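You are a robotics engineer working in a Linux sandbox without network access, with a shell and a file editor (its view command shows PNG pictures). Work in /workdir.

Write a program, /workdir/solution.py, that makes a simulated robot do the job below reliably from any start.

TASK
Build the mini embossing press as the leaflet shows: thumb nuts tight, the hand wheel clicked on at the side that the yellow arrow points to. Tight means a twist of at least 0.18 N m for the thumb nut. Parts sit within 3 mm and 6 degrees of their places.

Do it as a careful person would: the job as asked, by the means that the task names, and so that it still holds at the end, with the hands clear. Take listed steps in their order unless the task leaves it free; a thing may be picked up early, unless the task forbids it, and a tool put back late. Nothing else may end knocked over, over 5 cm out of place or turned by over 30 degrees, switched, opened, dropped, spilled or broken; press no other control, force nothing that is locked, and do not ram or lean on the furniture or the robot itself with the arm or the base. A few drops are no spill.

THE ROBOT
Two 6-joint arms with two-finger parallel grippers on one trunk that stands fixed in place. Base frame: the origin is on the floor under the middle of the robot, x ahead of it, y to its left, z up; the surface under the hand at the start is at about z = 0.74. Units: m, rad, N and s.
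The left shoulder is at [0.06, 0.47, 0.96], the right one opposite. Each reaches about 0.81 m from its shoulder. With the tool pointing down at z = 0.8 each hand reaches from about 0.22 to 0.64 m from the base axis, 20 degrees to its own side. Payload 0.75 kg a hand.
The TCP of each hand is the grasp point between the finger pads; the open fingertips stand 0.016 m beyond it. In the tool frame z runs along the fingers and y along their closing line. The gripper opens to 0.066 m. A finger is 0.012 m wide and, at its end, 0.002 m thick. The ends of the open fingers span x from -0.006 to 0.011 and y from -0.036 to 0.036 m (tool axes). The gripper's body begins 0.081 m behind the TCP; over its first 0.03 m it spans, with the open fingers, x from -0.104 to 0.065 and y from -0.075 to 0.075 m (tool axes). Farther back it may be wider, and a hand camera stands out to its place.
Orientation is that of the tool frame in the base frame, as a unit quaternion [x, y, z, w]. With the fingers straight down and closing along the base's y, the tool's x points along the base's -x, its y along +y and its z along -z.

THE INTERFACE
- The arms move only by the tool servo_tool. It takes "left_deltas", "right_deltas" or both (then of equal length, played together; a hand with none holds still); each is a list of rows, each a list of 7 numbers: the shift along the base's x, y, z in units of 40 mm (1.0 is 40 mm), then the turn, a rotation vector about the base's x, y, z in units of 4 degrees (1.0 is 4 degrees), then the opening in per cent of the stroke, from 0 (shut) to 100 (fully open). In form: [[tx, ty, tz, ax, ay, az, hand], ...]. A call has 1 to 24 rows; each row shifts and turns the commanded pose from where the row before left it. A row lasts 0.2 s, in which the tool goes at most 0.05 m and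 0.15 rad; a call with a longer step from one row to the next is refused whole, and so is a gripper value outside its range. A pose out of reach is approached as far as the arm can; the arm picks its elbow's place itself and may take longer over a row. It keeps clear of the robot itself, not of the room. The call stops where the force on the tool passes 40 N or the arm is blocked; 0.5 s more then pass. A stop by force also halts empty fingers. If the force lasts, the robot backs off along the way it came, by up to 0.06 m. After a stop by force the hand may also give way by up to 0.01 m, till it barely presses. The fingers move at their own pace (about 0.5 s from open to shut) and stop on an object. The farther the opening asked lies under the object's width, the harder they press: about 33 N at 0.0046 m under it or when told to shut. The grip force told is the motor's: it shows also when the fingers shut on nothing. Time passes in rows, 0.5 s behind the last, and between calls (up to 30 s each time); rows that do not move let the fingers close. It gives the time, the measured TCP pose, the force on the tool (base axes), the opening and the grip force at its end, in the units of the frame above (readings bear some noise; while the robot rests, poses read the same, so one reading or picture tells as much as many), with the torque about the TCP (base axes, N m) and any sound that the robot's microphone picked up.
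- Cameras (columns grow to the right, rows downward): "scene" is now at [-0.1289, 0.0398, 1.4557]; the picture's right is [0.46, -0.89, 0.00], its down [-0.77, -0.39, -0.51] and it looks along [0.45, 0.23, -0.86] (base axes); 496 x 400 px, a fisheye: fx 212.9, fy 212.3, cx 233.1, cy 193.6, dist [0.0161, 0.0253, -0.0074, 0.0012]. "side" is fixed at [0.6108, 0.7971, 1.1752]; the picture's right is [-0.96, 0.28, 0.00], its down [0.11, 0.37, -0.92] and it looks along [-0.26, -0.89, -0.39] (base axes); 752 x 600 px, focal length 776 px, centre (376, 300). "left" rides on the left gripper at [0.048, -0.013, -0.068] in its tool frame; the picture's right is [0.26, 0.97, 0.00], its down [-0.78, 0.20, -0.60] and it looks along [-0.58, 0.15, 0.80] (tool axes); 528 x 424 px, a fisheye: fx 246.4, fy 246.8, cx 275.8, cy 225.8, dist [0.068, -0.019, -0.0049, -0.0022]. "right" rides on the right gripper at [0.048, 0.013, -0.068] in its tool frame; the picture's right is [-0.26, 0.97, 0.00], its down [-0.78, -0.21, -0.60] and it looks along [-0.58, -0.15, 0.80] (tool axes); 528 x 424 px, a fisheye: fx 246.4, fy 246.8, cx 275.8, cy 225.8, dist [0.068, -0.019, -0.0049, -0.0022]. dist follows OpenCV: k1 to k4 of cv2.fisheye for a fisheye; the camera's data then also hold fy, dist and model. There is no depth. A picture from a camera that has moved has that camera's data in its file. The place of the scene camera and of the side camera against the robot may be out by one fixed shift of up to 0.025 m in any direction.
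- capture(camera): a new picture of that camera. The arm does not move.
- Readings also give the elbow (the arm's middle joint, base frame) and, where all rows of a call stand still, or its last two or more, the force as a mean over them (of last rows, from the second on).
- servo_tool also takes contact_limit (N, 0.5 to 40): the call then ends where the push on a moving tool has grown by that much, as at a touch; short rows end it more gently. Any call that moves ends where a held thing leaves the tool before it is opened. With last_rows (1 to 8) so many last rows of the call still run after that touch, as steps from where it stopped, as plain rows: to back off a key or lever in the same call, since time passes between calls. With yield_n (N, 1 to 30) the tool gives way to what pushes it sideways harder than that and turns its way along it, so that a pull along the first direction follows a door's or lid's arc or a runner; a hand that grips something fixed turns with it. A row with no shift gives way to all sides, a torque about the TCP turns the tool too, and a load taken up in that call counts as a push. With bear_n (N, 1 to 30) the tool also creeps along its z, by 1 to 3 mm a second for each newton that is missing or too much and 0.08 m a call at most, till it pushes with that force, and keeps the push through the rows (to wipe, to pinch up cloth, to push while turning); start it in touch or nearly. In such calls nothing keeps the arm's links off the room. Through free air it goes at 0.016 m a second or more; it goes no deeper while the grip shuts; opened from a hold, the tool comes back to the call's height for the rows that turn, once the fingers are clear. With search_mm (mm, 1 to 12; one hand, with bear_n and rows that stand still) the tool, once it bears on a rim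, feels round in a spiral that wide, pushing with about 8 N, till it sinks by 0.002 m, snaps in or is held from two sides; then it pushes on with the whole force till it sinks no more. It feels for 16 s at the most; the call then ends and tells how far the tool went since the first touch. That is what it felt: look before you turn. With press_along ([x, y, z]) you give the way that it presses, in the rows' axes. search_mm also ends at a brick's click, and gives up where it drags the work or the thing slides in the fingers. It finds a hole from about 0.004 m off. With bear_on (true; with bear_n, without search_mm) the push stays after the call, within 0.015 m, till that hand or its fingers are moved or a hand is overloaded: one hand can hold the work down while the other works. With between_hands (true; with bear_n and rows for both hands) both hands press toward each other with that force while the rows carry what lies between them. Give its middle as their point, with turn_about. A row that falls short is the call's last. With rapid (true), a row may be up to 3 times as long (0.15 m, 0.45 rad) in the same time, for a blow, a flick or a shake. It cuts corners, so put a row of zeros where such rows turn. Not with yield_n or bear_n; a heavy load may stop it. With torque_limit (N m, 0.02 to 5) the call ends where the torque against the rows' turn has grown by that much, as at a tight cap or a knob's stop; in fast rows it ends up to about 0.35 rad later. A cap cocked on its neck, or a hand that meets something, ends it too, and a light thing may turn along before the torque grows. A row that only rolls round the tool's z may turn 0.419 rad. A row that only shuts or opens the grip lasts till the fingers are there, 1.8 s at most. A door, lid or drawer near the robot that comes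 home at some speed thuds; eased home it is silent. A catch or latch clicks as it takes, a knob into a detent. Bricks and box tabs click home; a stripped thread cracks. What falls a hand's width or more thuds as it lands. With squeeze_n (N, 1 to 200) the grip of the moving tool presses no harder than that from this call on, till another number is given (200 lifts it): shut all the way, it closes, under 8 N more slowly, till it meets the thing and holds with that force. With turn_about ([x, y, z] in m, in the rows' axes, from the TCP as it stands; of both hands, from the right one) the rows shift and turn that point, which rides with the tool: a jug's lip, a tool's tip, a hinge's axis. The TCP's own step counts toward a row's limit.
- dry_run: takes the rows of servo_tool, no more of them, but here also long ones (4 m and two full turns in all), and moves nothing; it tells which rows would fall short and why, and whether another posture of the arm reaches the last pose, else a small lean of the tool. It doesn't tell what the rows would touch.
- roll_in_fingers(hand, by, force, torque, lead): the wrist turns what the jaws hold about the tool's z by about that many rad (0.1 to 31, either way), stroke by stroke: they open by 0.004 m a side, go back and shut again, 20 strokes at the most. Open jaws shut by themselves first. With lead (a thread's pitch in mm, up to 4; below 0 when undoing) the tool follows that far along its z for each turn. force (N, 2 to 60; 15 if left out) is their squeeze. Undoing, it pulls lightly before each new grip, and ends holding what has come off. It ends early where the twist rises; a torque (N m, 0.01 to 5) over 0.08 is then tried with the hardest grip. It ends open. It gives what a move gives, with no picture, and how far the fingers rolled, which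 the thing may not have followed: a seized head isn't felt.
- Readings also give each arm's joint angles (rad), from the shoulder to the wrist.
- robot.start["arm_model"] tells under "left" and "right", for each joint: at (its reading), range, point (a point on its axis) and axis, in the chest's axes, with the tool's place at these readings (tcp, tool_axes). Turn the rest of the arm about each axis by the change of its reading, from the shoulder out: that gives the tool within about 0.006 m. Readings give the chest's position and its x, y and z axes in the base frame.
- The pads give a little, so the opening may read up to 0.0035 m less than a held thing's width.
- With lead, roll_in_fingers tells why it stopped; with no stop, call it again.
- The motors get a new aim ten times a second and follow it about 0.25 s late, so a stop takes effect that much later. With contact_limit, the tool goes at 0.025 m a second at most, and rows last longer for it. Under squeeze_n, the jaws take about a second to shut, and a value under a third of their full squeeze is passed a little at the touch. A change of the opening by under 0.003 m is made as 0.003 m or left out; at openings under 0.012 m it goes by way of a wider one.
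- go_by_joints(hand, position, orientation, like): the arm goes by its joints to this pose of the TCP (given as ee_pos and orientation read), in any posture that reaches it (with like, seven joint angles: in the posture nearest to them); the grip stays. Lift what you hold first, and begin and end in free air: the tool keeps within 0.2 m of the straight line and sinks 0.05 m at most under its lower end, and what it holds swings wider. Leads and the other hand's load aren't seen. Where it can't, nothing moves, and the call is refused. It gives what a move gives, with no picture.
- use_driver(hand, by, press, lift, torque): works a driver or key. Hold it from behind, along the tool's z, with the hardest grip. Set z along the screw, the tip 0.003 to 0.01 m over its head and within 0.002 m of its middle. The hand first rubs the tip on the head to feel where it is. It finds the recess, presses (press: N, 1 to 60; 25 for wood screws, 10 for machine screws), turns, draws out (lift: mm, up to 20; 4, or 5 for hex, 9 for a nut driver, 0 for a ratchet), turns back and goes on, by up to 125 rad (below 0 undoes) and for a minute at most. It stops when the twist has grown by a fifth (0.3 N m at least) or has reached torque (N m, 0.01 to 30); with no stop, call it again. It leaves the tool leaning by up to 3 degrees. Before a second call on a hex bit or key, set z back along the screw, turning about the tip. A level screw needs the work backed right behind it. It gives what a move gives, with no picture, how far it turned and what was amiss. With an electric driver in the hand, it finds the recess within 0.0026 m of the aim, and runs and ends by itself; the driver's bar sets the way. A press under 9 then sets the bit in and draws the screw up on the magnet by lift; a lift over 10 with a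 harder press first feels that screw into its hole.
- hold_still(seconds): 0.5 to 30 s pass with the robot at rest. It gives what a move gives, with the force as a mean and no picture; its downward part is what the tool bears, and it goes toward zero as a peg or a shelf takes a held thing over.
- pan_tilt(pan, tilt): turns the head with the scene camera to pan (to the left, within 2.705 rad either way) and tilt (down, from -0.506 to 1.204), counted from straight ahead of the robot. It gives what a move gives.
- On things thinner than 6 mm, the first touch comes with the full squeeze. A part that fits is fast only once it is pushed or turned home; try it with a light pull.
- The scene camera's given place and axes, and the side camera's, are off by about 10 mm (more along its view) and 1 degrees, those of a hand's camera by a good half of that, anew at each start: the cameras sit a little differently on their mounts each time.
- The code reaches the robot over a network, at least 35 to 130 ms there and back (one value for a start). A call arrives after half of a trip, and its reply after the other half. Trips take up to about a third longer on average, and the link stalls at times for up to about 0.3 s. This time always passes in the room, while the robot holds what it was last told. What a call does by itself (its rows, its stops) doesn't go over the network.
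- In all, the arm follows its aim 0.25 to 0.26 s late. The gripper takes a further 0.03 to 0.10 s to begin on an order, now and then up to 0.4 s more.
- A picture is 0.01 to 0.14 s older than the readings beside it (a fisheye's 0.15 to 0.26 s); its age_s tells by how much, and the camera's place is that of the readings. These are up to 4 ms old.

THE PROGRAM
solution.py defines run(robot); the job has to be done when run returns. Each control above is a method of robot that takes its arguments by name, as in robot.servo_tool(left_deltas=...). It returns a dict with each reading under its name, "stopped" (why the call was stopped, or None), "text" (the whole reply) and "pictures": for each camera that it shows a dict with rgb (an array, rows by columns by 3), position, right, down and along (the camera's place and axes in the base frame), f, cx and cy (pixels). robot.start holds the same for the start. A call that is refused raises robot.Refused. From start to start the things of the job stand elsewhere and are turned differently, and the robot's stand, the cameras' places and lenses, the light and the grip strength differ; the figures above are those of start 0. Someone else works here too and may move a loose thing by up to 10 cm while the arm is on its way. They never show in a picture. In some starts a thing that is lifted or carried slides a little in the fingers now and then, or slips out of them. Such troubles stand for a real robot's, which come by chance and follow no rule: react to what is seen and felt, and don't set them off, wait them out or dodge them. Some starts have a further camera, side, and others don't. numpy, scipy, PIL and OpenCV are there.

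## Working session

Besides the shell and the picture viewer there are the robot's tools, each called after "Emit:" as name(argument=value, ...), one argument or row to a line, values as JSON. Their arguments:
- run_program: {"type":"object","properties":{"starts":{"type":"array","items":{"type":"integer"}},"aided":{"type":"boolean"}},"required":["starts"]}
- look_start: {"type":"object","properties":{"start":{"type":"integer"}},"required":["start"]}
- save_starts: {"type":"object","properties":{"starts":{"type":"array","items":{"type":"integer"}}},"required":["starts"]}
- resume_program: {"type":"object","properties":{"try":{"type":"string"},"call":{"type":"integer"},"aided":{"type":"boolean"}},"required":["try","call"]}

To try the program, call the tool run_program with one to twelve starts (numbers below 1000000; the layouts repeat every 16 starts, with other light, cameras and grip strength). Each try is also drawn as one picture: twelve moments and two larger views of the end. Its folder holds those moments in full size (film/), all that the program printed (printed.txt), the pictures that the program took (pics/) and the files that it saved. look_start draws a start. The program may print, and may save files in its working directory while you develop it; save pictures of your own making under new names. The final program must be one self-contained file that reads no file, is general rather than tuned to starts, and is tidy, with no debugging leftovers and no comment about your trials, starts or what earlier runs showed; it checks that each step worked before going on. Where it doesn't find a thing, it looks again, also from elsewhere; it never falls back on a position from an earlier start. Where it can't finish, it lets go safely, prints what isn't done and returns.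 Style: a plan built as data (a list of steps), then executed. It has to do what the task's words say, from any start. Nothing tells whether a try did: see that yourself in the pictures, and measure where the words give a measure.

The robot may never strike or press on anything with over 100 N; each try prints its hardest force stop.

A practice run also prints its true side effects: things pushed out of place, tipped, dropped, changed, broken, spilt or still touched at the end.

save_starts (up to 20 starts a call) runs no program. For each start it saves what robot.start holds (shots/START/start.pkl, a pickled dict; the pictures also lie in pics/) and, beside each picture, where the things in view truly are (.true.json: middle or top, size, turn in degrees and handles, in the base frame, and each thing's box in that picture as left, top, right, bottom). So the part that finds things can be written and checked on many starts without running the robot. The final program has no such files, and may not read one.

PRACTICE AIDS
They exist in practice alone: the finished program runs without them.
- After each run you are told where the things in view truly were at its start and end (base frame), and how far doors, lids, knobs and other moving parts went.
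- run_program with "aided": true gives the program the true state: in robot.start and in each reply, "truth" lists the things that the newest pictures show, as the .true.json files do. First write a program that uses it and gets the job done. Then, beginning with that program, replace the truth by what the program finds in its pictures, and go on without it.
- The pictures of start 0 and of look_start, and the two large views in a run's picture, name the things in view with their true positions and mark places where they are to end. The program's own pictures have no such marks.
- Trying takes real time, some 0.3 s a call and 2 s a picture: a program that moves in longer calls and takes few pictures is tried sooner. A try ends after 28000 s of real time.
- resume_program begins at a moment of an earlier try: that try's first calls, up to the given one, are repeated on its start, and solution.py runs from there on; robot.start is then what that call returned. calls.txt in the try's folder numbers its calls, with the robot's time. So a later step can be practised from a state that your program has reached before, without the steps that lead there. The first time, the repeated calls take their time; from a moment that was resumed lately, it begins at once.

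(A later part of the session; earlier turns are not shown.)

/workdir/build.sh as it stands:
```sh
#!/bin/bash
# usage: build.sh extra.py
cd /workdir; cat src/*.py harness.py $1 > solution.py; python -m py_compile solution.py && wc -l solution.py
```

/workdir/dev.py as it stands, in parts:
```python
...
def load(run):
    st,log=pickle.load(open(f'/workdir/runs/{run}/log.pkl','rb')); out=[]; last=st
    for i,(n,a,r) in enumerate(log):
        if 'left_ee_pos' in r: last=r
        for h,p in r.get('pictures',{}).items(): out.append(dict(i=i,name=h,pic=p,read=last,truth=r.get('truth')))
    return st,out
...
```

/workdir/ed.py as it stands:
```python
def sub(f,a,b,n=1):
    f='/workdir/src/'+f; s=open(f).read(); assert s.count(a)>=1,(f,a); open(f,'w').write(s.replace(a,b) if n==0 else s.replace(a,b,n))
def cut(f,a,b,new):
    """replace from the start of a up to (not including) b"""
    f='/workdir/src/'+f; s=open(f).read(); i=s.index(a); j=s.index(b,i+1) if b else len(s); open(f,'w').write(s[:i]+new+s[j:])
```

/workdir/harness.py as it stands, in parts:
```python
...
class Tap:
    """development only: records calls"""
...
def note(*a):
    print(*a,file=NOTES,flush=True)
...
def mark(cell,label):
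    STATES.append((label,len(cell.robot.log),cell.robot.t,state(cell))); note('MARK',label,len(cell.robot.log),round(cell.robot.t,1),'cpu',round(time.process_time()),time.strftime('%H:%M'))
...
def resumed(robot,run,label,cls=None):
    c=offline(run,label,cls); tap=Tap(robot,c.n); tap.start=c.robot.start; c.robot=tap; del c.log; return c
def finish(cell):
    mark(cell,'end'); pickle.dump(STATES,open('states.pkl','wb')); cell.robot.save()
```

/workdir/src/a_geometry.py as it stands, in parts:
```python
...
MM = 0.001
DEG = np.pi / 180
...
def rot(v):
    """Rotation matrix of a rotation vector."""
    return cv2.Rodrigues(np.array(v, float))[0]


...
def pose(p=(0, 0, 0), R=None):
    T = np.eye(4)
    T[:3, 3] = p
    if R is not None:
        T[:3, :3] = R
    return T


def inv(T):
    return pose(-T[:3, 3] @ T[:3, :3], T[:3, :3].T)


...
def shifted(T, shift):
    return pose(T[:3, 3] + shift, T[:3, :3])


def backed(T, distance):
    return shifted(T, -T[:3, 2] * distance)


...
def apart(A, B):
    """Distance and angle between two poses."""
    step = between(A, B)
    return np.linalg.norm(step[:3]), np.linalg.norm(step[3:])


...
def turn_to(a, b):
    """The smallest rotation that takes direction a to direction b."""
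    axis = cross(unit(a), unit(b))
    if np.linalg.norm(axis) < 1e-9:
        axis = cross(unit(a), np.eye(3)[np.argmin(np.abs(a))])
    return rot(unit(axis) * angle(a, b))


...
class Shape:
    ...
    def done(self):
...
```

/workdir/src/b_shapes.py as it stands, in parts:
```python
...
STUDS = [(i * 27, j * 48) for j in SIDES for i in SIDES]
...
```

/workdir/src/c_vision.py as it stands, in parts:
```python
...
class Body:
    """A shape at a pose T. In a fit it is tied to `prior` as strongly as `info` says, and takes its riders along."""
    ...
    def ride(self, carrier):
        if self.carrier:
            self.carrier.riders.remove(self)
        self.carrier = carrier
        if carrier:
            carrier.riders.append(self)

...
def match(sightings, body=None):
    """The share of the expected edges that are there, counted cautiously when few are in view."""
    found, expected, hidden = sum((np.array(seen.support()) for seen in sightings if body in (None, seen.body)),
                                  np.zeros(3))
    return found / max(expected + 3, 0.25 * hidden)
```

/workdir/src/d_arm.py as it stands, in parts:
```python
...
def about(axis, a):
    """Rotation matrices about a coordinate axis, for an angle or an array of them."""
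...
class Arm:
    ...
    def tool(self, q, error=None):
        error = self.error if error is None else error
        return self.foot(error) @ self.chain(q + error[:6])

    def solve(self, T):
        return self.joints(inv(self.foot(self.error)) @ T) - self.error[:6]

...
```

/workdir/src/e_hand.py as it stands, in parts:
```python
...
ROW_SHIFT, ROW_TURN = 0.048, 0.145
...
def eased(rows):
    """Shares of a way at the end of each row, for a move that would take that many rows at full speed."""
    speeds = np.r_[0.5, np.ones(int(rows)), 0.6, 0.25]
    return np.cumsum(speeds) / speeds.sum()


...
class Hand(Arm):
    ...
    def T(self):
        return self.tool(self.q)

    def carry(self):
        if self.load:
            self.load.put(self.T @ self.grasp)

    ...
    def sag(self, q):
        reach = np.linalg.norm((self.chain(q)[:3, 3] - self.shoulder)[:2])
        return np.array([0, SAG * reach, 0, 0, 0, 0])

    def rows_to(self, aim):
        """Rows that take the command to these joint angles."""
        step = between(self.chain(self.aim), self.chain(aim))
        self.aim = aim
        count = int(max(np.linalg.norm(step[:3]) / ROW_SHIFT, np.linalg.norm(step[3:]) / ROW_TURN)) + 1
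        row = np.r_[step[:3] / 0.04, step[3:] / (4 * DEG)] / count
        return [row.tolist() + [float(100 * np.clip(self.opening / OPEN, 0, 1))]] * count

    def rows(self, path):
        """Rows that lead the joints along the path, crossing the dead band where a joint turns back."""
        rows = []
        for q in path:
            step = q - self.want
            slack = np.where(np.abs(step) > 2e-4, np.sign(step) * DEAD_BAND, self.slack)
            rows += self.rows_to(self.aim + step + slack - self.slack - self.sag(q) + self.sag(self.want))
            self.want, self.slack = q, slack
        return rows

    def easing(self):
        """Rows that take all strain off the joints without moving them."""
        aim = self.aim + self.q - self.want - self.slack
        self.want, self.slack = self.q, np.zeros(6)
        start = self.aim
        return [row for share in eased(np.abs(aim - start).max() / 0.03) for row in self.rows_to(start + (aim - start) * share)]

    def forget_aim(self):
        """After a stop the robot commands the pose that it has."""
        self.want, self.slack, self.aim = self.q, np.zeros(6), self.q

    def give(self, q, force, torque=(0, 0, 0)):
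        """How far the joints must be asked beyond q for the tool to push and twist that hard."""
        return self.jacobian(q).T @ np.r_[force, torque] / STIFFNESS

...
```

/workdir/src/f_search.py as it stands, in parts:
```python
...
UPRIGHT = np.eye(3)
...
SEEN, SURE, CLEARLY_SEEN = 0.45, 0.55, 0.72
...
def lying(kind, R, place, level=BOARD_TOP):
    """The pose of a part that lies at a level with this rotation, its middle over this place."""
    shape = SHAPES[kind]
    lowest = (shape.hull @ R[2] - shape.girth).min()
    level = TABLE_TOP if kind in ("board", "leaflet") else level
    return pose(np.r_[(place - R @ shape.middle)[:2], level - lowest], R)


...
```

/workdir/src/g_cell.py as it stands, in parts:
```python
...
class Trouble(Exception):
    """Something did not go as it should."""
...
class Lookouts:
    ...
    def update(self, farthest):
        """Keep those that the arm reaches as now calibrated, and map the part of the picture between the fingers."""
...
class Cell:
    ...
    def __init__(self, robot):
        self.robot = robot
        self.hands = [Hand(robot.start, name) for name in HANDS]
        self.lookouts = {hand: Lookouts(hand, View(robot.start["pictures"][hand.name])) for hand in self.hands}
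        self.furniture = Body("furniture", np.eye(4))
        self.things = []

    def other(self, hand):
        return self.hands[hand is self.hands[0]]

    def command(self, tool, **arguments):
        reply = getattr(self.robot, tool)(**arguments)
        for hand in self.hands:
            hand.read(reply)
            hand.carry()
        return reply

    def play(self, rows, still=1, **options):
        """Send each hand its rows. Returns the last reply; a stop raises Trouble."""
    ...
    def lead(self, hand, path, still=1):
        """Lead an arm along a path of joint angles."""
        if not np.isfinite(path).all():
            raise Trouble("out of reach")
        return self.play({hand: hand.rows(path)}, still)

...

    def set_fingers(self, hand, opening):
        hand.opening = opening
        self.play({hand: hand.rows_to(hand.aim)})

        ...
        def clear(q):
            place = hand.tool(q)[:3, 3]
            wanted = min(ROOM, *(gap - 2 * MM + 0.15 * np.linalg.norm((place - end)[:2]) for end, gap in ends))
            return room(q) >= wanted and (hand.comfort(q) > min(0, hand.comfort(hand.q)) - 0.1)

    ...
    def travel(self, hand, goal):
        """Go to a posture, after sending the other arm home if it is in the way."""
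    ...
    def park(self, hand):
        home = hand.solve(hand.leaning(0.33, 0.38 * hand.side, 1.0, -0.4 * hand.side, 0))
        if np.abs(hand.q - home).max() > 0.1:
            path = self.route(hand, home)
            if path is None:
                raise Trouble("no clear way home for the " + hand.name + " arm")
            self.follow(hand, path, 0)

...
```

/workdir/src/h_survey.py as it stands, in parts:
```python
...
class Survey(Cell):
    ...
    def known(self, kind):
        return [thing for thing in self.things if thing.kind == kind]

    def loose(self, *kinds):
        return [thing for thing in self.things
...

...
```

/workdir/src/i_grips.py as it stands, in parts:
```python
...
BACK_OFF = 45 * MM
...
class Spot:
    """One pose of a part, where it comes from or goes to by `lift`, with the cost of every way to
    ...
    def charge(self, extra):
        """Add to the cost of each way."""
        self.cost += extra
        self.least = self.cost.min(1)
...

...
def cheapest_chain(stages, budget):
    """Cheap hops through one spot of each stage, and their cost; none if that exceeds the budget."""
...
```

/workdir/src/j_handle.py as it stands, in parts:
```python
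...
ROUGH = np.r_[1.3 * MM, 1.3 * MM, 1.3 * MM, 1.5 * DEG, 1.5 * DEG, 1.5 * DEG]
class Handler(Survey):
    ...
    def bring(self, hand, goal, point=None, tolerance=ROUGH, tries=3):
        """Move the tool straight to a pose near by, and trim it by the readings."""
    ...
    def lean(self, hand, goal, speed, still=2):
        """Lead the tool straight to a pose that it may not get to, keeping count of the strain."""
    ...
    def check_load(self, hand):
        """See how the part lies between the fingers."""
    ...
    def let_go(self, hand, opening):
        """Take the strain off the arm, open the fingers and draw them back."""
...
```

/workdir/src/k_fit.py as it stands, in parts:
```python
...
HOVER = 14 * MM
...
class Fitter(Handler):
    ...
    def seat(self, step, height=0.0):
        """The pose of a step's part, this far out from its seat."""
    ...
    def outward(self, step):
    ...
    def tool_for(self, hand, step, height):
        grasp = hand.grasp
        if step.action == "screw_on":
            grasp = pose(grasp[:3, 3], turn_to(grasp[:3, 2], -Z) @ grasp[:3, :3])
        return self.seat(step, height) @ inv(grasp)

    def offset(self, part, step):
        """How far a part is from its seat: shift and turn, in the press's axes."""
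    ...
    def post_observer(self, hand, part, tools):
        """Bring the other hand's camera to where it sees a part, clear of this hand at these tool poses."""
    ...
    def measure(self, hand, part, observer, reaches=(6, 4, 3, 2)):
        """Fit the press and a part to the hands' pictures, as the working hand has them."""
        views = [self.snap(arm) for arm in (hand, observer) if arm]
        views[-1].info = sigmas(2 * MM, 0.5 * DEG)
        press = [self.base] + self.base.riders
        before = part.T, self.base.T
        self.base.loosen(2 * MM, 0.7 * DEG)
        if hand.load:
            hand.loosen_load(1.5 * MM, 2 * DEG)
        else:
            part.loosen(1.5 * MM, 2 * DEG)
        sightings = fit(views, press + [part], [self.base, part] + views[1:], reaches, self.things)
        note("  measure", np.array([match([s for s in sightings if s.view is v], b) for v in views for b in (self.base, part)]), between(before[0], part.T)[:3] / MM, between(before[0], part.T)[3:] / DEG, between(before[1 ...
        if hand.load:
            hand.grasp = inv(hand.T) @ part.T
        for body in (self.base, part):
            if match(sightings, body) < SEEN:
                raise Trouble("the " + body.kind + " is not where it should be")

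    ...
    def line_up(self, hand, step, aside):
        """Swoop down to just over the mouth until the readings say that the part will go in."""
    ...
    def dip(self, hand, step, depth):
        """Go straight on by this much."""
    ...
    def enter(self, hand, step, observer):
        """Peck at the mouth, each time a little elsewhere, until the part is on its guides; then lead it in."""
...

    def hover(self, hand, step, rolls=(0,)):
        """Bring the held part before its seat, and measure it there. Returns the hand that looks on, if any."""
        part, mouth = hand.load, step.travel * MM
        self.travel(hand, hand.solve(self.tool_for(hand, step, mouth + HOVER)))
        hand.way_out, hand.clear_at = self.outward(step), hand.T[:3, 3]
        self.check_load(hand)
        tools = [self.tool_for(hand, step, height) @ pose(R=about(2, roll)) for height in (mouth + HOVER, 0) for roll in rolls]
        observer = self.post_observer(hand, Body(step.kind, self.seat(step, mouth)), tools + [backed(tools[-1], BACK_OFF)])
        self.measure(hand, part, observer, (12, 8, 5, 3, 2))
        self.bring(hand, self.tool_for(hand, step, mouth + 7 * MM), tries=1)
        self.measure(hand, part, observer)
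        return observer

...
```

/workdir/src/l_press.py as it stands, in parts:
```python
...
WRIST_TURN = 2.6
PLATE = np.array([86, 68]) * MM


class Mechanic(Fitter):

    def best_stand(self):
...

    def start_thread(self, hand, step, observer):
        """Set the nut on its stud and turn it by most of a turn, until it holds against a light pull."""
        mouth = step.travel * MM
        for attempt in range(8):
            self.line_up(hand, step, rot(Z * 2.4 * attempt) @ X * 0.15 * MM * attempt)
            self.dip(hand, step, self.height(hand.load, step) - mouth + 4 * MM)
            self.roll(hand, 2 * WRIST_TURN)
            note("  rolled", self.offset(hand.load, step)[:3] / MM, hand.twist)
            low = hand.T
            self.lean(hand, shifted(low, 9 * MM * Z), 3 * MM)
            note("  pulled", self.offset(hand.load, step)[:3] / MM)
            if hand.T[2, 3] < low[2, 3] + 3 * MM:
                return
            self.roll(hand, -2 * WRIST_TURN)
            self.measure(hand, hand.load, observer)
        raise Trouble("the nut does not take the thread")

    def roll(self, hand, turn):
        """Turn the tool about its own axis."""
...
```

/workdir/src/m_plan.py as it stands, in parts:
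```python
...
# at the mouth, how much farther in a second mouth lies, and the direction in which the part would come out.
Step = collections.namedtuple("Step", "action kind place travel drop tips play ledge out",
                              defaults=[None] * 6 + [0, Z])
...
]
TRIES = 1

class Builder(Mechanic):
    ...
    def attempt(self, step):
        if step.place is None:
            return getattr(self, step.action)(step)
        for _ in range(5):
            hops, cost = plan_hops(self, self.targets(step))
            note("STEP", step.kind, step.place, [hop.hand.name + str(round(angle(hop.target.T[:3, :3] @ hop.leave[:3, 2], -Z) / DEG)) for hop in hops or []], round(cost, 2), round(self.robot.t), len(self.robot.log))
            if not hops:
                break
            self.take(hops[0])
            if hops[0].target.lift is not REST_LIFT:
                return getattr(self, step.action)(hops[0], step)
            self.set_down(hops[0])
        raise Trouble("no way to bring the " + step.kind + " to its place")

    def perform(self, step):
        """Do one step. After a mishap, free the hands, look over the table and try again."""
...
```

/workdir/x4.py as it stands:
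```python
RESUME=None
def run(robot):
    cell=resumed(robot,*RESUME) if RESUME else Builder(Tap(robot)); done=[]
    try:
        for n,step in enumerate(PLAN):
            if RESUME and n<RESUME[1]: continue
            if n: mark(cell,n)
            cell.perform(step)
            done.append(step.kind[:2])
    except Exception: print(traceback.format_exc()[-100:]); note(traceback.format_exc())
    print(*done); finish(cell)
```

View /workdir/v/a.png

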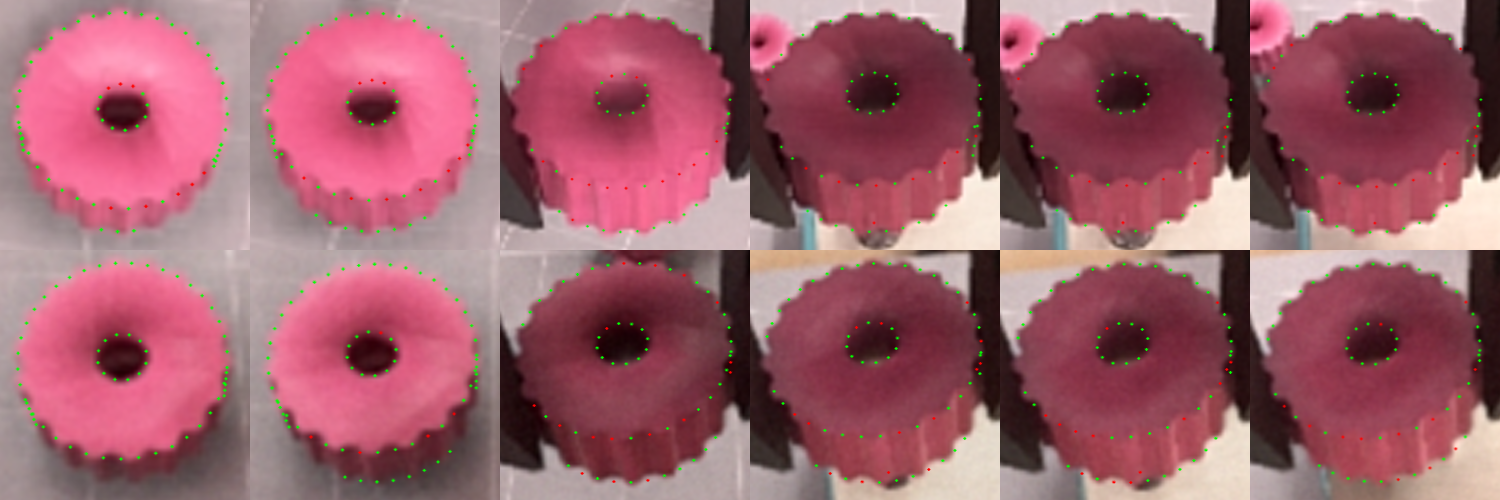

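```bash
cd /workdir && python - <<'E'
from ed import *
# rows with a pace
sub('e_hand.py','''    def rows_to(self, aim):
        """Rows that take the command to these joint angles."""''','''    def rows_to(self, aim, pace=1):
        """Rows that take the command to these joint angles."""''')
sub('e_hand.py','''np.linalg.norm(step[3:]) / ROW_TURN)) + 1''','''np.linalg.norm(step[3:]) / ROW_TURN) / pace) + 1''')
sub('e_hand.py','''    def rows(self, path):''','''    def rows(self, path, pace=1):''')
sub('e_hand.py','''self.sag(q) + self.sag(self.want))
            self.want''','''self.sag(q) + self.sag(self.want), pace)
            self.want''')
sub('g_cell.py','''    def set_fingers(self, hand, opening):
        hand.opening = opening
        self.play({hand: hand.rows_to(hand.aim)})''','''    def set_fingers(self, hand, opening, squeeze=200):
        hand.opening = opening
        self.play({hand: hand.rows_to(hand.aim)}, squeeze_n=squeeze)''')
sub('g_cell.py','''        reply = getattr(self.robot, tool)(**arguments)
''','''        reply = getattr(self.robot, tool)(**arguments)
        self.heard.update(sound for sound in ("click", "crack") if sound in reply["text"])
''')
sub('g_cell.py','''        self.things = []

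    def other''','''        self.things = []
        self.heard = set()

    def other''')
sub('k_fit.py','''        for body in (self.base, part):
            if match(sightings, body) < SEEN:
                raise Trouble("the " + body.kind + " is not where it should be")''','''        if match([seen for seen in sightings if seen.body is not part]) < SEEN:
            raise Trouble("the press is not where it should be")
        if match(sightings, part) < SEEN:
            raise Trouble("the " + part.kind + " is not where it should be")''')
sub('k_fit.py','''np.array([match([s for s in sightings if s.view is v], b) for v in views for b in (self.base, part)])''','''np.array([match([s for s in sightings if s.view is v and (s.body is part) == b]) for v in views for b in (False, True)])''')
cut('k_fit.py','    def hover(self',None,'''    def hover(self, hand, step, watched=True):
        """Bring the held part before its seat, and measure it there. Returns the hand that looks on, if any."""
        part, mouth = hand.load, step.travel * MM
        self.travel(hand, hand.solve(self.tool_for(hand, step, mouth + HOVER)))
        hand.way_out, hand.clear_at = self.outward(step), hand.T[:3, 3]
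        self.check_load(hand)
        tools = [self.tool_for(hand, step, height) for height in (mouth + HOVER, 0)]
        tools.append(backed(tools[-1], BACK_OFF))
        observer = self.post_observer(hand, Body(step.kind, self.seat(step, mouth)), tools) if watched else None
        self.measure(hand, part, observer, (12, 8, 5, 3, 2))
        self.bring(hand, self.tool_for(hand, step, mouth + 7 * MM), tries=1)
        self.measure(hand, part, observer)
        return observer

    def check_seat(self, hand, part, step, observer):
        """See that a part which has been let go sits where it belongs, and count it as part of the press."""
        part.ride(None)
        part.T = self.seat(step)
        self.measure(hand, part, observer, (10, 6, 4, 3, 2))
        note("  seated", self.offset(part, step)[:3] / MM, self.offset(part, step)[3:] / DEG)
        if np.linalg.norm(self.offset(part, step)[:3]) > 4 * MM:
            raise Trouble("the " + part.kind + " is not seated")
        part.T = self.seat(step)
        part.ride(self.base)

    def slide_home(self, hop, step):
        hand = hop.hand
        observer = self.hover(hand, step)
        self.enter(hand, step, observer)
        for stroke in step.strokes:
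            goal = self.tool_for(hand, step, step.drop * MM)
            self.lean(hand, shifted(goal, self.base.T[:3, :3] @ stroke * MM), 3 * MM, 0)
            note("   stroke", self.offset(hand.load, step)[:3] / MM, self.offset(hand.load, step)[3:] / DEG)
        self.let_go(hand, hop.leave_opening)
        self.check_seat(hand, hop.source.part, step, observer)
''')
cut('l_press.py','    def start_thread(self',None,'''    def roll(self, hand, to, sink=0.0, pace=0.33):
        """Turn the tool about its own axis to this angle of the wrist, and let it sink by so much meanwhile."""
        goal = hand.solve(backed(hand.tool(hand.want), -sink))
        goal[5] = hand.sense * to
        path = [hand.want + (goal - hand.want) * share for share in eased(abs(goal[5] - hand.want[5]) / pace)]
        self.play({hand: hand.rows(path, 2.9)}, 0, rapid=True)

    def start_thread(self, hand, step):
        """Set the nut on its stud and turn it by most of a turn, until it holds against a light pull."""
        mouth = step.travel * MM
        for attempt in range(8):
            self.line_up(hand, step, rot(Z * 2.4 * attempt) @ X * 0.25 * MM * attempt)
            self.dip(hand, step, self.height(hand.load, step) - mouth + 4 * MM)
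            self.roll(hand, WRIST_TURN, PITCH, 0.2)
            note("  rolled", self.offset(hand.load, step)[:3] / MM, hand.twist)
            low = hand.T
            self.lean(hand, shifted(low, 9 * MM * Z), 3 * MM)
            note("  pulled", self.offset(hand.load, step)[:3] / MM)
            if hand.T[2, 3] < low[2, 3] + 3 * MM:
                return self.lean(hand, low, 3 * MM)
            self.roll(hand, -WRIST_TURN)
            self.measure(hand, hand.load, None)
        raise Trouble("the nut does not take the thread")

    def new_hold(self, hand, step, height, squeeze):
        """Open the fingers, turn back, and close them again on a nut at this height over its seat."""
        self.set_fingers(hand, NUT_OPENING)
        hand.want = hand.q
        self.roll(hand, -WRIST_TURN)
        upright = turn_to(hand.T[:3, 2], -self.outward(step)) @ hand.T[:3, :3]
        self.bring(hand, pose(self.seat(step, height + NUT_DEPTH)[:3, 3], upright), tolerance=ROUGH * 1.7)
        self.set_fingers(hand, 0, squeeze)

    def run_down(self, hand, step, height):
        """Spin a nut down with a grip so light that it slips when the nut is snug."""
        sink = PITCH * WRIST_TURN / np.pi
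        for _ in range(int(height / sink) + 4):
            self.new_hold(hand, step, height, 10)
            self.roll(hand, WRIST_TURN, sink * (height > 0))
            height = max(height - sink, 0)
            note("  stroke", round(height / MM, 1), (inv(self.seat(step)) @ hand.T)[:3, 3] / MM, hand.twist, round(hand.gap / MM, 1), hand.want[5] - hand.q[5])
            if hand.twist[2] > SNUG:
                break

    def screw_on(self, hop, step):
        hand, nut = hop.hand, hop.source.part
        wrist = hand.solve(self.tool_for(hand, step, 0))[5]
        turn = pose(R=about(2, -WRIST_TURN - hand.sense * wrist))
        hand.grasp, hand.meant = hand.grasp @ turn, hand.meant @ turn
        hand.carry()
        self.hover(hand, step, watched=False)
        self.start_thread(hand, step)
        hand.load = None
        self.run_down(hand, step, step.travel * MM - PITCH)
        self.let_go(hand, NUT_OPENING)
        self.check_seat(hand, nut, step, None)

    def tighten(self, step):
        """Turn a nut on, little by little, until the wrist feels the twist."""
        nut = min(self.known("nut"), key=lambda nut: apart(nut.T, self.seat(step))[0])
        spot = self.upright(Spot(self, nut, self.seat(step)))
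        hops, _ = cheapest_chain([[spot], [spot]], 12.0)
        if not hops:
            raise Trouble("no way to reach the nut")
        hand = hops[0].hand
        self.park(self.other(hand))
        hand.opening = NUT_OPENING
        above = hand.solve(backed(self.seat(step) @ hops[0].take, 30 * MM))
        self.travel(hand, np.r_[above[:5], -hand.sense * WRIST_TURN])
        self.check_seat(hand, nut, step, None)
        for _ in range(4):
            self.new_hold(hand, step, 0, 200)
            while hand.twist[2] < TIGHT and hand.sense * hand.want[5] < WRIST_TURN:
                self.roll(hand, hand.sense * hand.want[5] + (0.02 if hand.twist[2] > SNUG else 0.04))
                note("  turn", round(hand.q[5], 3), round(hand.want[5] - hand.q[5], 3), hand.twist, round(hand.gap / MM, 1))
            if hand.twist[2] >= TIGHT:
                self.let_go(hand, NUT_OPENING)
                return self.check_seat(hand, nut, step, None)
        raise Trouble("the nut does not get tight")

    def upright(self, spot):
        return spot.charge(np.where(spot.tools[..., 2, 2] < -0.999, 0, np.inf))

    def click_on(self, hop, step):
        hand, wheel = hop.hand, hop.source.part
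        observer = self.hover(hand, step)
        self.enter(hand, step, observer)
        self.heard.clear()
        q = hand.solve(self.tool_for(hand, step, 0))
        for force in np.arange(0, 32, 2):
            goal = q + hand.give(q, -self.outward(step) * force)
            self.lead(hand, [hand.want + (goal - hand.want) * share for share in eased(1)])
            note("  pushed", force, self.offset(wheel, step)[:3] / MM, self.offset(wheel, step)[3:] / DEG, self.robot.log[-1][2][hand.name + "_wrist_force"], self.heard)
            if "click" in self.heard or self.height(wheel, step) < -8 * MM:
                break
        self.play({hand: hand.easing()}, 2)
        self.measure(hand, wheel, observer, (12, 8, 5, 3, 2))
        note("  eased", self.offset(wheel, step)[:3] / MM, self.offset(wheel, step)[3:] / DEG)
        self.let_go(hand, hop.leave_opening)
        self.check_seat(hand, wheel, step, observer)
''')
sub('l_press.py','''PLATE = np.array([86, 68]) * MM
''','''PLATE = np.array([86, 68]) * MM
PITCH = 1 * MM
NUT_DEPTH, NUT_OPENING = 12 * MM, 36 * MM
SNUG, TIGHT = 0.15, 0.35
''')
cut('m_plan.py','Step = coll','TRIES =','''Step = collections.namedtuple("Step", "action kind place travel drop tips play ledge strokes out",
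                              defaults=[None] * 6 + [0, (), Z])
FRAME_TIPS, ROLLER_TIPS = [(-27, 0, 0), (27, 0, 0)], [(0, -38, 0), (0, 38, 0)]
BLOCK_TIPS, BED_TIPS = [(0, -10, -10), (0, 10, -10)], [(-16, 0, 0), (16, 0, 0)]

PLAN = [
    Step("survey", "kit"),
    Step("draw_near", "base"),
    *(Step("slide_home", "frame", (0, y, 0), 95.3, 0, FRAME_TIPS, 1.1, 7.5) for y in (-48, 48)),
    Step("slide_home", "rubber", (0, 0, 20), 63.5, 2, ROLLER_TIPS, 1.2),
    *(Step("slide_home", "bed", (x, 0, 0), 16, 8, BED_TIPS, 1.1) for x in (49, -49)),
    *(Step("slide_home", "block", (0, y, 38.2), 52, 8, BLOCK_TIPS, 0.7, 4, [(0, y / 8, 0)]) for y in (-48, 48)),
    Step("slide_home", "steel", (0, 0, 56.4), 27.1, 0, ROLLER_TIPS, 1.2, 0, [(0, y, -3) for y in (-7, 7, 0)]),
    Step("slide_home", "bridge", (0, 0, 78), 17.3, 0, [(x, y, 0) for x, y in STUDS], 1.1, 7.5, [(0, 0, -3)]),
    *(Step("screw_on", "nut", (x, y, 95.5), 7.3, 7.3, [(0, 0, -7.5)], 1.3) for x, y in STUDS),
    *(Step("tighten", "nut", (*STUDS[k], 95.5)) for k in (0, 3, 1, 2)),
    Step("click_on", "wheel", (0, -64, 56.4), 12.2, 5, [(0, 0, 0)], 1.0, 0, (), -Y),
]
''')
sub('m_plan.py','''        if step.action == "screw_on":
            return [spot.charge(np.where(spot.tools[..., 2, 2] < -0.999, 0, np.inf)) for spot in spots]
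        return spots''','''        return [self.upright(spot) for spot in spots] if step.kind == "nut" else spots''')
sub('m_plan.py','if step.place is None:','if step.travel is None:')
E
sed -i 's/^RESUME=.*/RESUME=("016_start11",11)/' x4.py; sed -i 's/^TRIES = 1/TRIES = 0/' src/m_plan.py; ./build.sh x4.py; cat t27.py
```

```text
2313 solution.py
from dev import *
def cell_of(s):
    st,H,V,B=calibrated(s); c=Builder.__new__(Builder); c.hands=list(H.values()); c.furniture=Body('furniture',np.eye(4)); c.things=B
    if not c.known('cradles'): c.things.append(Body('cradles',c.known('board')[0].T))
    c.base=c.known('base')[0]
    return c
tl=lambda U:int(angle(U[:3,2],-Z)/DEG)
def show(ch,cost): return 'NONE' if not ch else '+'.join(f"{h.hand.name[0]}{tl(h.source.T@h.take)}>{tl(h.target.T@h.leave)}" for h in ch)+f' {cost:.1f}'
if __name__=='__main__':
  for s in map(int,sys.argv[1:]):
    c=cell_of(s); out=[]
    for step in PLAN:
        t=time.time()
        if step.action=='survey': continue
        if step.action=='draw_near':
            sh,bl=c.best_stand()
            for b in bl:
                ch,cost=plan_hops(c,resting_spots(c,b,[Body('base',shifted(c.base.T,sh*k)) for k in (.5,1)])); out.append('clear '+b.kind+' '+show(ch,cost))
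                if ch: b.T=ch[-1].target.T
            sp=Spot(c,c.base,c.base.T,0*Z).charge(Spot(c,c.base,shifted(c.base.T,sh),0*Z).cost); ch,cost=cheapest_chain([[sp],[sp]],12.); c.base.put(shifted(c.base.T,sh)); out.append(f'DRAW{np.round(sh[:2]*1000).astype(int)}'+show(ch,cost)+f' [{time.time()-t:.0f}s]'); continue
        if not c.loose(step.kind): continue
        ch,cost=plan_hops(c,c.targets(step))
        out.append(step.kind[:3]+':'+show(ch,cost)+(f' [{time.time()-t:.0f}s]' if time.time()-t>8 else ''))
        b=ch[0].source.part if ch else c.loose(step.kind)[0]; b.T=c.seat(step); b.ride(c.base)
    print(s,c.base.T[:2,3],'|'.join(out),flush=True)
```

```bash
cd /workdir && cat > x4.py <<'E'
RESUME=("016_start11",11)
def run(robot):
    cell=resumed(robot,*RESUME) if RESUME else Builder(Tap(robot)); done=[]
    if RESUME and RESUME[0].startswith('016'):
        for n in cell.loose('nut'): n.T=lying('nut',UPRIGHT,n.T[:3,3])
    try:
        for n,step in enumerate(PLAN):
            if RESUME and n<RESUME[1]: continue
            if n: mark(cell,n)
            cell.perform(step)
            done.append(step.kind[:2])
    except Exception: print(traceback.format_exc()[-100:]); note(traceback.format_exc())
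    print(*done); finish(cell)
E
./build.sh x4.py
```

```text
2315 solution.py
```

Emit:
resume_program(
  try="016_start11",
  call=417,
)

```text
start 11: the program ran to its end; ended at 957 s after 40 calls; force stops 0; side effects: none; picture: runs/017_start11/film.png
truly, at the start (base frame, m): side frame middle [0.485, 0.005, 0.788], turned -90.0 degrees; bearing block middle [0.342, 0.09, 0.761], turned 109.0 degrees; feed bed middle [0.417, 0.202, 0.766], turned 26.0 degrees; side frame middle [0.485, 0.063, 0.788], turned -90.0 degrees; bearing block middle [0.491, 0.206, 0.761], turned -161.0 degrees; feed bed middle [0.536, -0.412, 0.766], turned -49.0 degrees; rubber roller middle [0.299, 0.075, 0.765], turned 4.0 degrees; steel roller middle [0.299, -0.315, 0.765], turned 4.0 degrees; top bridge middle [0.485, -0.28, 0.774], turned -90.0 degrees; thumb nut middle [0.296, -0.064, 0.756], turned 51.0 degrees; thumb nut middle [0.279, -0.206, 0.756], turned -75.0 degrees; thumb nut middle [0.36, -0.282, 0.756], turned -166.0 degrees; thumb nut middle [0.418, -0.326, 0.756], turned 79.0 degrees; hand wheel middle [0.375, -0.389, 0.775], turned 14.0 degrees; press base middle [0.435, -0.12, 0.805], turned -90.0 degrees; grey project board middle [0.4, -0.12, 0.753], turned -90.0 degrees
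truly, at the end (base frame, m): side frame middle [0.419, -0.176, 0.804], turned -92.0 degrees; bearing block middle [0.418, -0.176, 0.803], turned 89.0 degrees; feed bed middle [0.371, -0.126, 0.782], turned -92.0 degrees; side frame middle [0.422, -0.08, 0.804], turned -92.0 degrees; bearing block middle [0.422, -0.08, 0.803], turned -92.0 degrees; feed bed middle [0.47, -0.129, 0.782], turned 88.0 degrees; rubber roller middle [0.42, -0.128, 0.785], turned -2.0 degrees; steel roller middle [0.419, -0.137, 0.823], turned 3.0 degrees; top bridge middle [0.42, -0.128, 0.852], turned 88.0 degrees; thumb nut middle [0.296, -0.064, 0.756], turned 51.0 degrees; thumb nut middle [0.279, -0.206, 0.756], turned -75.0 degrees; thumb nut middle [0.36, -0.282, 0.756], turned -166.0 degrees; thumb nut middle [0.392, -0.174, 0.864], turned -95.0 degrees; hand wheel middle [0.375, -0.389, 0.776], turned -47.0 degrees; press base middle [0.42, -0.127, 0.805], turned -92.0 degrees; grey project board middle [0.4, -0.12, 0.753], turned -90.0 degrees
ped in row 7 (right hand): the held thing left the tool; the commanded pose is now the measured one
```

```bash
cd /workdir; cut -c1-200 runs/017_start11/notes.txt | head -60
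```

```text
MARK 11 417 859.5 cpu 2 16:41
STEP nut (-27, -48, 95.5) ['right0'] 0.43 860 417
  locate nut 0.87 0.87 [-0.17  0.08  0.88] [-0.75 -0.42  0.  ] False
   trim [-0.23 -0.72  0.32] [-0.04 -0.26  0.41]
  locate nut 0.86 0.86 [ 0.22 -0.06 -0.07] [-0.56  0.49 -0.01] False
   trim [ 0.    0.84 -0.22] [-0.04  0.36 -0.13]
  gap 24.2 25.6
  locate nut 0.74 0.74 [0.34 0.72 0.8 ] [ 0.76 -0.25  0.01] False
  locate nut 0.73 0.73 [ 0.2  -0.12  0.06] [ 0.31 -1.44 -0.  ] False
  measure [0.62 0.73] [-0.23  0.04 -0.26] [-0.02  0.04 -0.  ] [-0.15 -0.12 -0.73]
   trim [-0.51  0.81  0.44] [ 0.18 -0.13  0.22]
  measure [0.62 0.71] [ 0.47 -0.05  0.62] [-0.03  0.17 -0.  ] [0.15 0.01 0.19]
   swoop 0.41 [ 0.14 -0.41  9.41] [ 0.53 -2.14  0.19]
   dip [ 0.85 -0.09  6.23] [ 0.66 -2.35 -0.03]
  rolled [0.95 0.76 4.73] [-0.15  0.22  0.02]
  pulled [-3.84 -1.02  5.75]
   trim [-2.34 -3.73 -1.84] [-0.57  0.88 -0.11]
   trim [-0.96 -0.88 -0.78] [-0.29  0.45  0.  ]
  stroke 5.5 [-3.33  0.23 18.37] [-0.21  0.12  0.06] 24.2 0.013736413776948453
   trim [-0.7   0.93 -1.71] [-0.16  0.35 -0.  ]
  stroke 4.6 [-3.13  0.25 18.89] [-0.19  0.21  0.07] 24.4 0.004511699279684311
   trim [-1.95 -1.17  4.4 ] [ 0.12 -0.08 -0.34]
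   trim [-0.98 -0.28  2.03] [ 0.75 -0.59  0.01]
   STOPPED 457 stopped in row 7 (right hand): the held thing left the tool; the commanded pose is now the measured one
TROUBLE stopped in row 7 (right hand): the held thing left the tool; the commanded pose is now the measured one 457  step, step.travel * MM - PITCH)     ~~~~~~~~~~~~~^^^^^^^^^^^^^^^^^^^^^^^^^^^^^^^^^^
Traceback (most recent call last):
  File "solution.py", line 2312, in run
    cell.perform(step)
    ~~~~~~~~~~~~^^^^^^
  File "solution.py", line 2252, in perform
    return self.attempt(step)
           ~~~~~~~~~~~~^^^^^^
  File "solution.py", line 2244, in attempt
    return getattr(self, step.action)(hops[0], step)
           ~~~~~~~~~~~~~~~~~~~~~~~~~~^^^^^^^^^^^^^^^
  File "solution.py", line 2154, in screw_on
    self.run_down(hand, step, step.travel * MM - PITCH)
    ~~~~~~~~~~~~~^^^^^^^^^^^^^^^^^^^^^^^^^^^^^^^^^^^^^^
  File "solution.py", line 2139, in run_down
    self.roll(hand, WRIST_TURN, sink * (height > 0))
    ~~~~~~~~~^^^^^^^^^^^^^^^^^^^^^^^^^^^^^^^^^^^^^^^
  File "solution.py", line 2106, in roll
    self.play({hand: hand.rows(path, 2.9)}, 0, rapid=True)
    ~~~~~~~~~^^^^^^^^^^^^^^^^^^^^^^^^^^^^^^^^^^^^^^^^^^^^^
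  File "solution.py", line 1222, in play
    raise Trouble(reply["stopped"])
<run_path>.Trouble: stopped in row 7 (right hand): the held thing left the tool; the commanded pose is now the measured one

MARK end 457 957.4 cpu 4 16:44
```

```bash
cd /workdir && cat > lg.py <<'E'
import pickle,numpy as np,sys
np.set_printoptions(precision=3,suppress=True,linewidth=200)
st,log=pickle.load(open(f'runs/{sys.argv[1]}/log.pkl','rb')); a0,a1=int(sys.argv[2]),int(sys.argv[3]); h=sys.argv[4]
for i,e in enumerate(log):
    if a0<=i<=a1 and e and e[0]!='capture':
        n,a,r=e
        print(i,{k[:7]:(len(v) if isinstance(v,list) else v) for k,v in a.items()},np.array(r[h+'_ee_pos'])*1000,round(r[h+'_joint angles'][6],2),np.array(r[h+'_moment']),np.array(r[h+'_wrist_force']),r[h+'_finger_gap'],r[h+'_grip_force'],round(r['t'],1))
E
python lg.py 017_start11 432 460 right; ls runs/017_start11/film
```

```text
433 {'right_d': 4} [ 395.4 -175.5  886.4] -2.58 [-0.09  0.22  0.01] [ 1.1 -0.1  3.4] 0.0242 33.3 899.5
435 {'right_d': 15} [ 394.8 -175.1  881.5] -2.59 [-0.23  0.1   0.04] [-0.9 -0.5  2.3] 0.0242 33.1 903.4
436 {'right_d': 7} [ 395.5 -174.8  878.3] -2.59 [-0.23  0.1  -0.01] [ 0.4 -0.5  8.3] 0.0239 33.2 905.5
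437 {'right_d': 24, 'rapid': True} [ 396.6 -175.1  876.9] 2.03 [-0.24  0.03  0.1 ] [ 2.5  1.3 11. ] 0.0239 33.2 910.9
438 {'right_d': 4, 'rapid': True} [ 396.2 -175.1  876.8] 2.6 [-0.15  0.22  0.02] [5.1 2.7 9.9] 0.0239 33.2 912.3
439 {'right_d': 8} [ 391.6 -176.7  877.9] 2.6 [ 0.05 -0.18 -0.01] [ -2.    0.8 -22.4] 0.0239 32.5 914.5
440 {'right_d': 7} [ 392.1 -177.4  877.1] 2.6 [-0.23  0.3  -0.02] [-3.2 -1.6 13. ] 0.0239 32.8 916.5
441 {'right_d': 2, 'squeeze': 200} [ 392.4 -177.9  877.2] 2.6 [ 0.16 -0.06 -0.04] [-0.7 -1.9 -0.2] 0.0359 0.0 918.5
442 {'right_d': 18, 'rapid': True} [ 395.6 -175.9  875.4] -2.59 [ 0.14 -0.14  0.  ] [-2.4 -2.   0.6] 0.0359 0.0 922.8
443 {'right_d': 4} [ 398.3 -171.1  881.5] -2.59 [ 0.17 -0.12  0.  ] [ 1.7  0.  -5. ] 0.0359 0.0 924.2
444 {'right_d': 6} [ 396.9 -173.9  880.4] -2.59 [ 0.12 -0.18  0.02] [ 7.4  7.6 -2.7] 0.0359 0.1 926.0
445 {'right_d': 2, 'squeeze': 10} [ 396.3 -175.8  880.3] -2.59 [-0.18  0.09  0.04] [ 5.5  6.5 -0.6] 0.0242 8.8 927.8
446 {'right_d': 18, 'rapid': True} [ 392.6 -174.5  879.7] 2.58 [-0.21  0.12  0.06] [ 2.6  2.8 -0.6] 0.0242 8.9 932.0
447 {'right_d': 2, 'squeeze': 200} [ 394.2 -175.8  880. ] 2.59 [ 0.16 -0.08 -0.03] [-1.8 -0.8 -3.1] 0.0364 0.0 933.2
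448 {'right_d': 18, 'rapid': True} [ 396.6 -175.7  880.5] -2.6 [ 0.02 -0.13 -0.03] [ 3.6  3.5 -1.9] 0.0364 0.0 937.6
449 {'right_d': 2, 'squeeze': 10} [ 395.5 -176.   880.8] -2.6 [-0.26  0.18  0.04] [ 3.9  4.3 -0.7] 0.0242 8.1 939.6
450 {'right_d': 18, 'rapid': True} [ 392.8 -174.5  880.2] 2.59 [-0.19  0.21  0.07] [-0.2  1.3  0.9] 0.0244 8.2 943.9
451 {'right_d': 2, 'squeeze': 200} [ 394.1 -175.8  880.4] 2.61 [-0.02  0.13 -0.01] [-0.6  0.6 -0.9] 0.0364 0.0 945.1
452 {'right_d': 18, 'rapid': True} [ 396.4 -175.2  881.9] -2.6 [-0.05 -0.1   0.02] [ 1.7  1.4 -1.1] 0.0364 0.1 949.3
453 {'right_d': 4} [ 397.9 -173.6  873.6] -2.61 [ 0.15 -0.17  0.  ] [-5.8 -7.   0.5] 0.0364 0.1 950.7
454 {'right_d': 6} [ 396.9 -174.5  876. ] -2.6 [ 0.12 -0.16  0.  ] [-6.5 -5.9  0. ] 0.0364 0.1 952.5
455 {'right_d': 2, 'squeeze': 10} [ 398.  -175.4  876. ] -2.6 [ 0.07  0.11 -0.06] [-3.  -3.1  2.1] 0.0234 9.0 954.5
456 {'right_d': 18, 'rapid': True} [ 408.1 -189.8  876.2] -0.79 [ 0.13 -0.07 -0.04] [-1.4 -1.7 -0.2] 0.0 25.6 957.4
00_0s.png
01_30s.png
02_60s.png
03_113s.png
04_186s.png
05_238s.png
06_302s.png
07_377s.png
08_472s.png
09_652s.png
10_804s.png
11_957s.png
```

```bash
cd /workdir && python - <<'E'
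from ed import *
sub('e_hand.py','''self.want, self.slack, self.aim = self.q, np.zeros(6), self.q''','''self.want, self.slack, self.aim = self.q, self.sag(self.q), self.q''')
cut('l_press.py','    def roll(self','    def upright(','''    def roll(self, hand, to, pace=0.33, **options):
        """Turn the tool about its own axis to this angle of the wrist."""
        turn = np.r_[np.zeros(5), hand.sense * to - hand.want[5]]
        path = [hand.want + turn * share for share in eased(abs(turn[5]) / pace)]
        self.play({hand: hand.rows(path, 2.9)}, 0, rapid=True, **options)

    def start_thread(self, hand, step):
        """Set the nut on its stud and turn it by most of a turn, until it holds against a light pull."""
        mouth = step.travel * MM
        for attempt in range(8):
            self.line_up(hand, step, rot(Z * 2.4 * attempt) @ X * 0.25 * MM * attempt)
            self.dip(hand, step, self.height(hand.load, step) - mouth + 4 * MM)
            self.roll(hand, WRIST_TURN, 0.23)
            note("  rolled", self.offset(hand.load, step)[:3] / MM, hand.twist)
            low = hand.T
            self.lean(hand, shifted(low, 5 * MM * Z), 2 * MM)
            note("  pulled", self.offset(hand.load, step)[:3] / MM)
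            if hand.T[2, 3] < low[2, 3] + 2.3 * MM:
                return self.play({hand: hand.easing()}, 0)
            self.roll(hand, -WRIST_TURN)
            self.measure(hand, hand.load, None)
        raise Trouble("the nut does not take the thread")

    def new_hold(self, hand, nut, step, squeeze):
        """Open the fingers, turn them back, centre them on a nut by a picture and close them again."""
        self.set_fingers(hand, NUT_OPENING)
        hand.want = hand.q
        self.roll(hand, -WRIST_TURN)
        self.measure(hand, nut, None, (12, 8, 5, 3, 2))
        upright = turn_to(hand.T[:3, 2], -Z) @ hand.T[:3, :3]
        centre = np.r_[nut.T[:2, 3], self.seat(step)[2, 3]]
        self.bring(hand, pose(centre - upright @ NUT_HOLD, upright), tolerance=ROUGH * [1.2, 1.2, 1.6, 2, 2, 4])
        self.set_fingers(hand, NUT_CLOSING, squeeze)

    def run_down(self, hand, nut, step):
        """Spin a nut down until it is snug, with a grip too light to harm the thread."""
        for _ in range(16):
            self.new_hold(hand, nut, step, 14)
            height = self.height(nut, step)
            try:
                self.roll(hand, WRIST_TURN, torque_limit=SNUG)
                nut.T = self.seat(step, max(height - PITCH * WRIST_TURN / np.pi, 0))
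                stopped = False
            except Trouble:
                stopped = True
            note("  stroke", round(height / MM, 1), (inv(self.seat(step)) @ hand.T)[:3, 3] / MM, hand.twist, round(hand.gap / MM, 1), round(hand.q[5], 2))
            if (stopped or hand.twist[2] > SNUG + 0.07) and height < 3 * MM:
                return

    def screw_on(self, hop, step):
        hand, nut = hop.hand, hop.source.part
        wrist = hand.solve(self.tool_for(hand, step, 0))[5]
        turn = pose(R=about(2, -WRIST_TURN - hand.sense * wrist))
        hand.grasp, hand.meant = hand.grasp @ turn, hand.meant @ turn
        hand.carry()
        self.hover(hand, step, watched=False)
        self.start_thread(hand, step)
        hand.load, nut.T = None, self.seat(step, step.travel * MM - PITCH)
        self.run_down(hand, nut, step)
        self.let_go(hand, NUT_OPENING)
        self.check_seat(hand, nut, step, None)

    def tighten(self, step):
        """Turn a nut on, little by little, until the wrist feels the twist."""
        nut = min(self.known("nut"), key=lambda nut: apart(nut.T, self.seat(step))[0])
        spot = self.upright(Spot(self, nut, self.seat(step)))
        hops, _ = cheapest_chain([[spot], [spot]], 12.0)
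        if not hops:
            raise Trouble("no way to reach the nut")
        hand = hops[0].hand
        self.park(self.other(hand))
        hand.opening = NUT_OPENING
        above = hand.solve(backed(self.seat(step) @ hops[0].take, 30 * MM))
        self.travel(hand, np.r_[above[:5], -hand.sense * WRIST_TURN])
        nut.ride(None)
        for _ in range(4):
            self.new_hold(hand, nut, step, 200)
            while hand.twist[2] < TIGHT and hand.sense * hand.want[5] < WRIST_TURN:
                self.roll(hand, hand.sense * hand.want[5] + (0.02 if hand.twist[2] > SNUG else 0.04))
                note("  turn", round(hand.q[5], 3), round(hand.want[5] - hand.q[5], 3), hand.twist, round(hand.gap / MM, 1))
            if hand.twist[2] >= TIGHT:
                self.let_go(hand, NUT_OPENING)
                return self.check_seat(hand, nut, step, None)
        raise Trouble("the nut does not get tight")

''')
sub('l_press.py','''NUT_DEPTH, NUT_OPENING = 12 * MM, 36 * MM
SNUG, TIGHT = 0.15, 0.35''','''NUT_HOLD, NUT_OPENING, NUT_CLOSING = np.array([2, 0, 11.5]) * MM, 37 * MM, 19 * MM
SNUG, TIGHT = 0.1, 0.35''')
E
./build.sh x4.py
```

```text
2320 solution.py
```

Emit:
resume_program(
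  try="016_start11",
  call=417,
)

```text
start 11: the program ran to its end; ended at 1146 s after 122 calls; force stops 0; side effects: none; picture: runs/018_start11/film.png
truly, at the start (base frame, m): side frame middle [0.485, 0.005, 0.788], turned -90.0 degrees; bearing block middle [0.342, 0.09, 0.761], turned 109.0 degrees; feed bed middle [0.417, 0.202, 0.766], turned 26.0 degrees; side frame middle [0.485, 0.063, 0.788], turned -90.0 degrees; bearing block middle [0.491, 0.206, 0.761], turned -161.0 degrees; feed bed middle [0.536, -0.412, 0.766], turned -49.0 degrees; rubber roller middle [0.299, 0.075, 0.765], turned 4.0 degrees; steel roller middle [0.299, -0.315, 0.765], turned 4.0 degrees; top bridge middle [0.485, -0.28, 0.774], turned -90.0 degrees; thumb nut middle [0.296, -0.064, 0.756], turned 51.0 degrees; thumb nut middle [0.279, -0.206, 0.756], turned -75.0 degrees; thumb nut middle [0.36, -0.282, 0.756], turned -166.0 degrees; thumb nut middle [0.418, -0.326, 0.756], turned 79.0 degrees; hand wheel middle [0.375, -0.389, 0.775], turned 14.0 degrees; press base middle [0.435, -0.12, 0.805], turned -90.0 degrees; grey project board middle [0.4, -0.12, 0.753], turned -90.0 degrees
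truly, at the end (base frame, m): side frame middle [0.409, -0.183, 0.804], turned -97.0 degrees; bearing block middle [0.409, -0.183, 0.803], turned 83.0 degrees; feed bed middle [0.367, -0.129, 0.782], turned -98.0 degrees; side frame middle [0.422, -0.088, 0.804], turned -98.0 degrees; bearing block middle [0.422, -0.088, 0.803], turned -98.0 degrees; feed bed middle [0.465, -0.142, 0.782], turned 82.0 degrees; rubber roller middle [0.416, -0.136, 0.785], turned -10.0 degrees; steel roller middle [0.414, -0.145, 0.823], turned -5.0 degrees; top bridge middle [0.415, -0.136, 0.852], turned 82.0 degrees; thumb nut middle [0.296, -0.064, 0.756], turned 51.0 degrees; thumb nut middle [0.279, -0.206, 0.756], turned -75.0 degrees; thumb nut middle [0.436, -0.187, 0.863], turned 22.0 degrees; thumb nut middle [0.383, -0.179, 0.861], turned 60.0 degrees; hand wheel middle [0.375, -0.389, 0.776], turned -168.0 degrees; press base middle [0.416, -0.135, 0.805], turned -98.0 degrees; grey project board middle [0.4, -0.12, 0.753], turned -90.0 degrees
" + part.kind + " is not where it should be")
<run_path>.Trouble: the nut is not where it should be

nu
```

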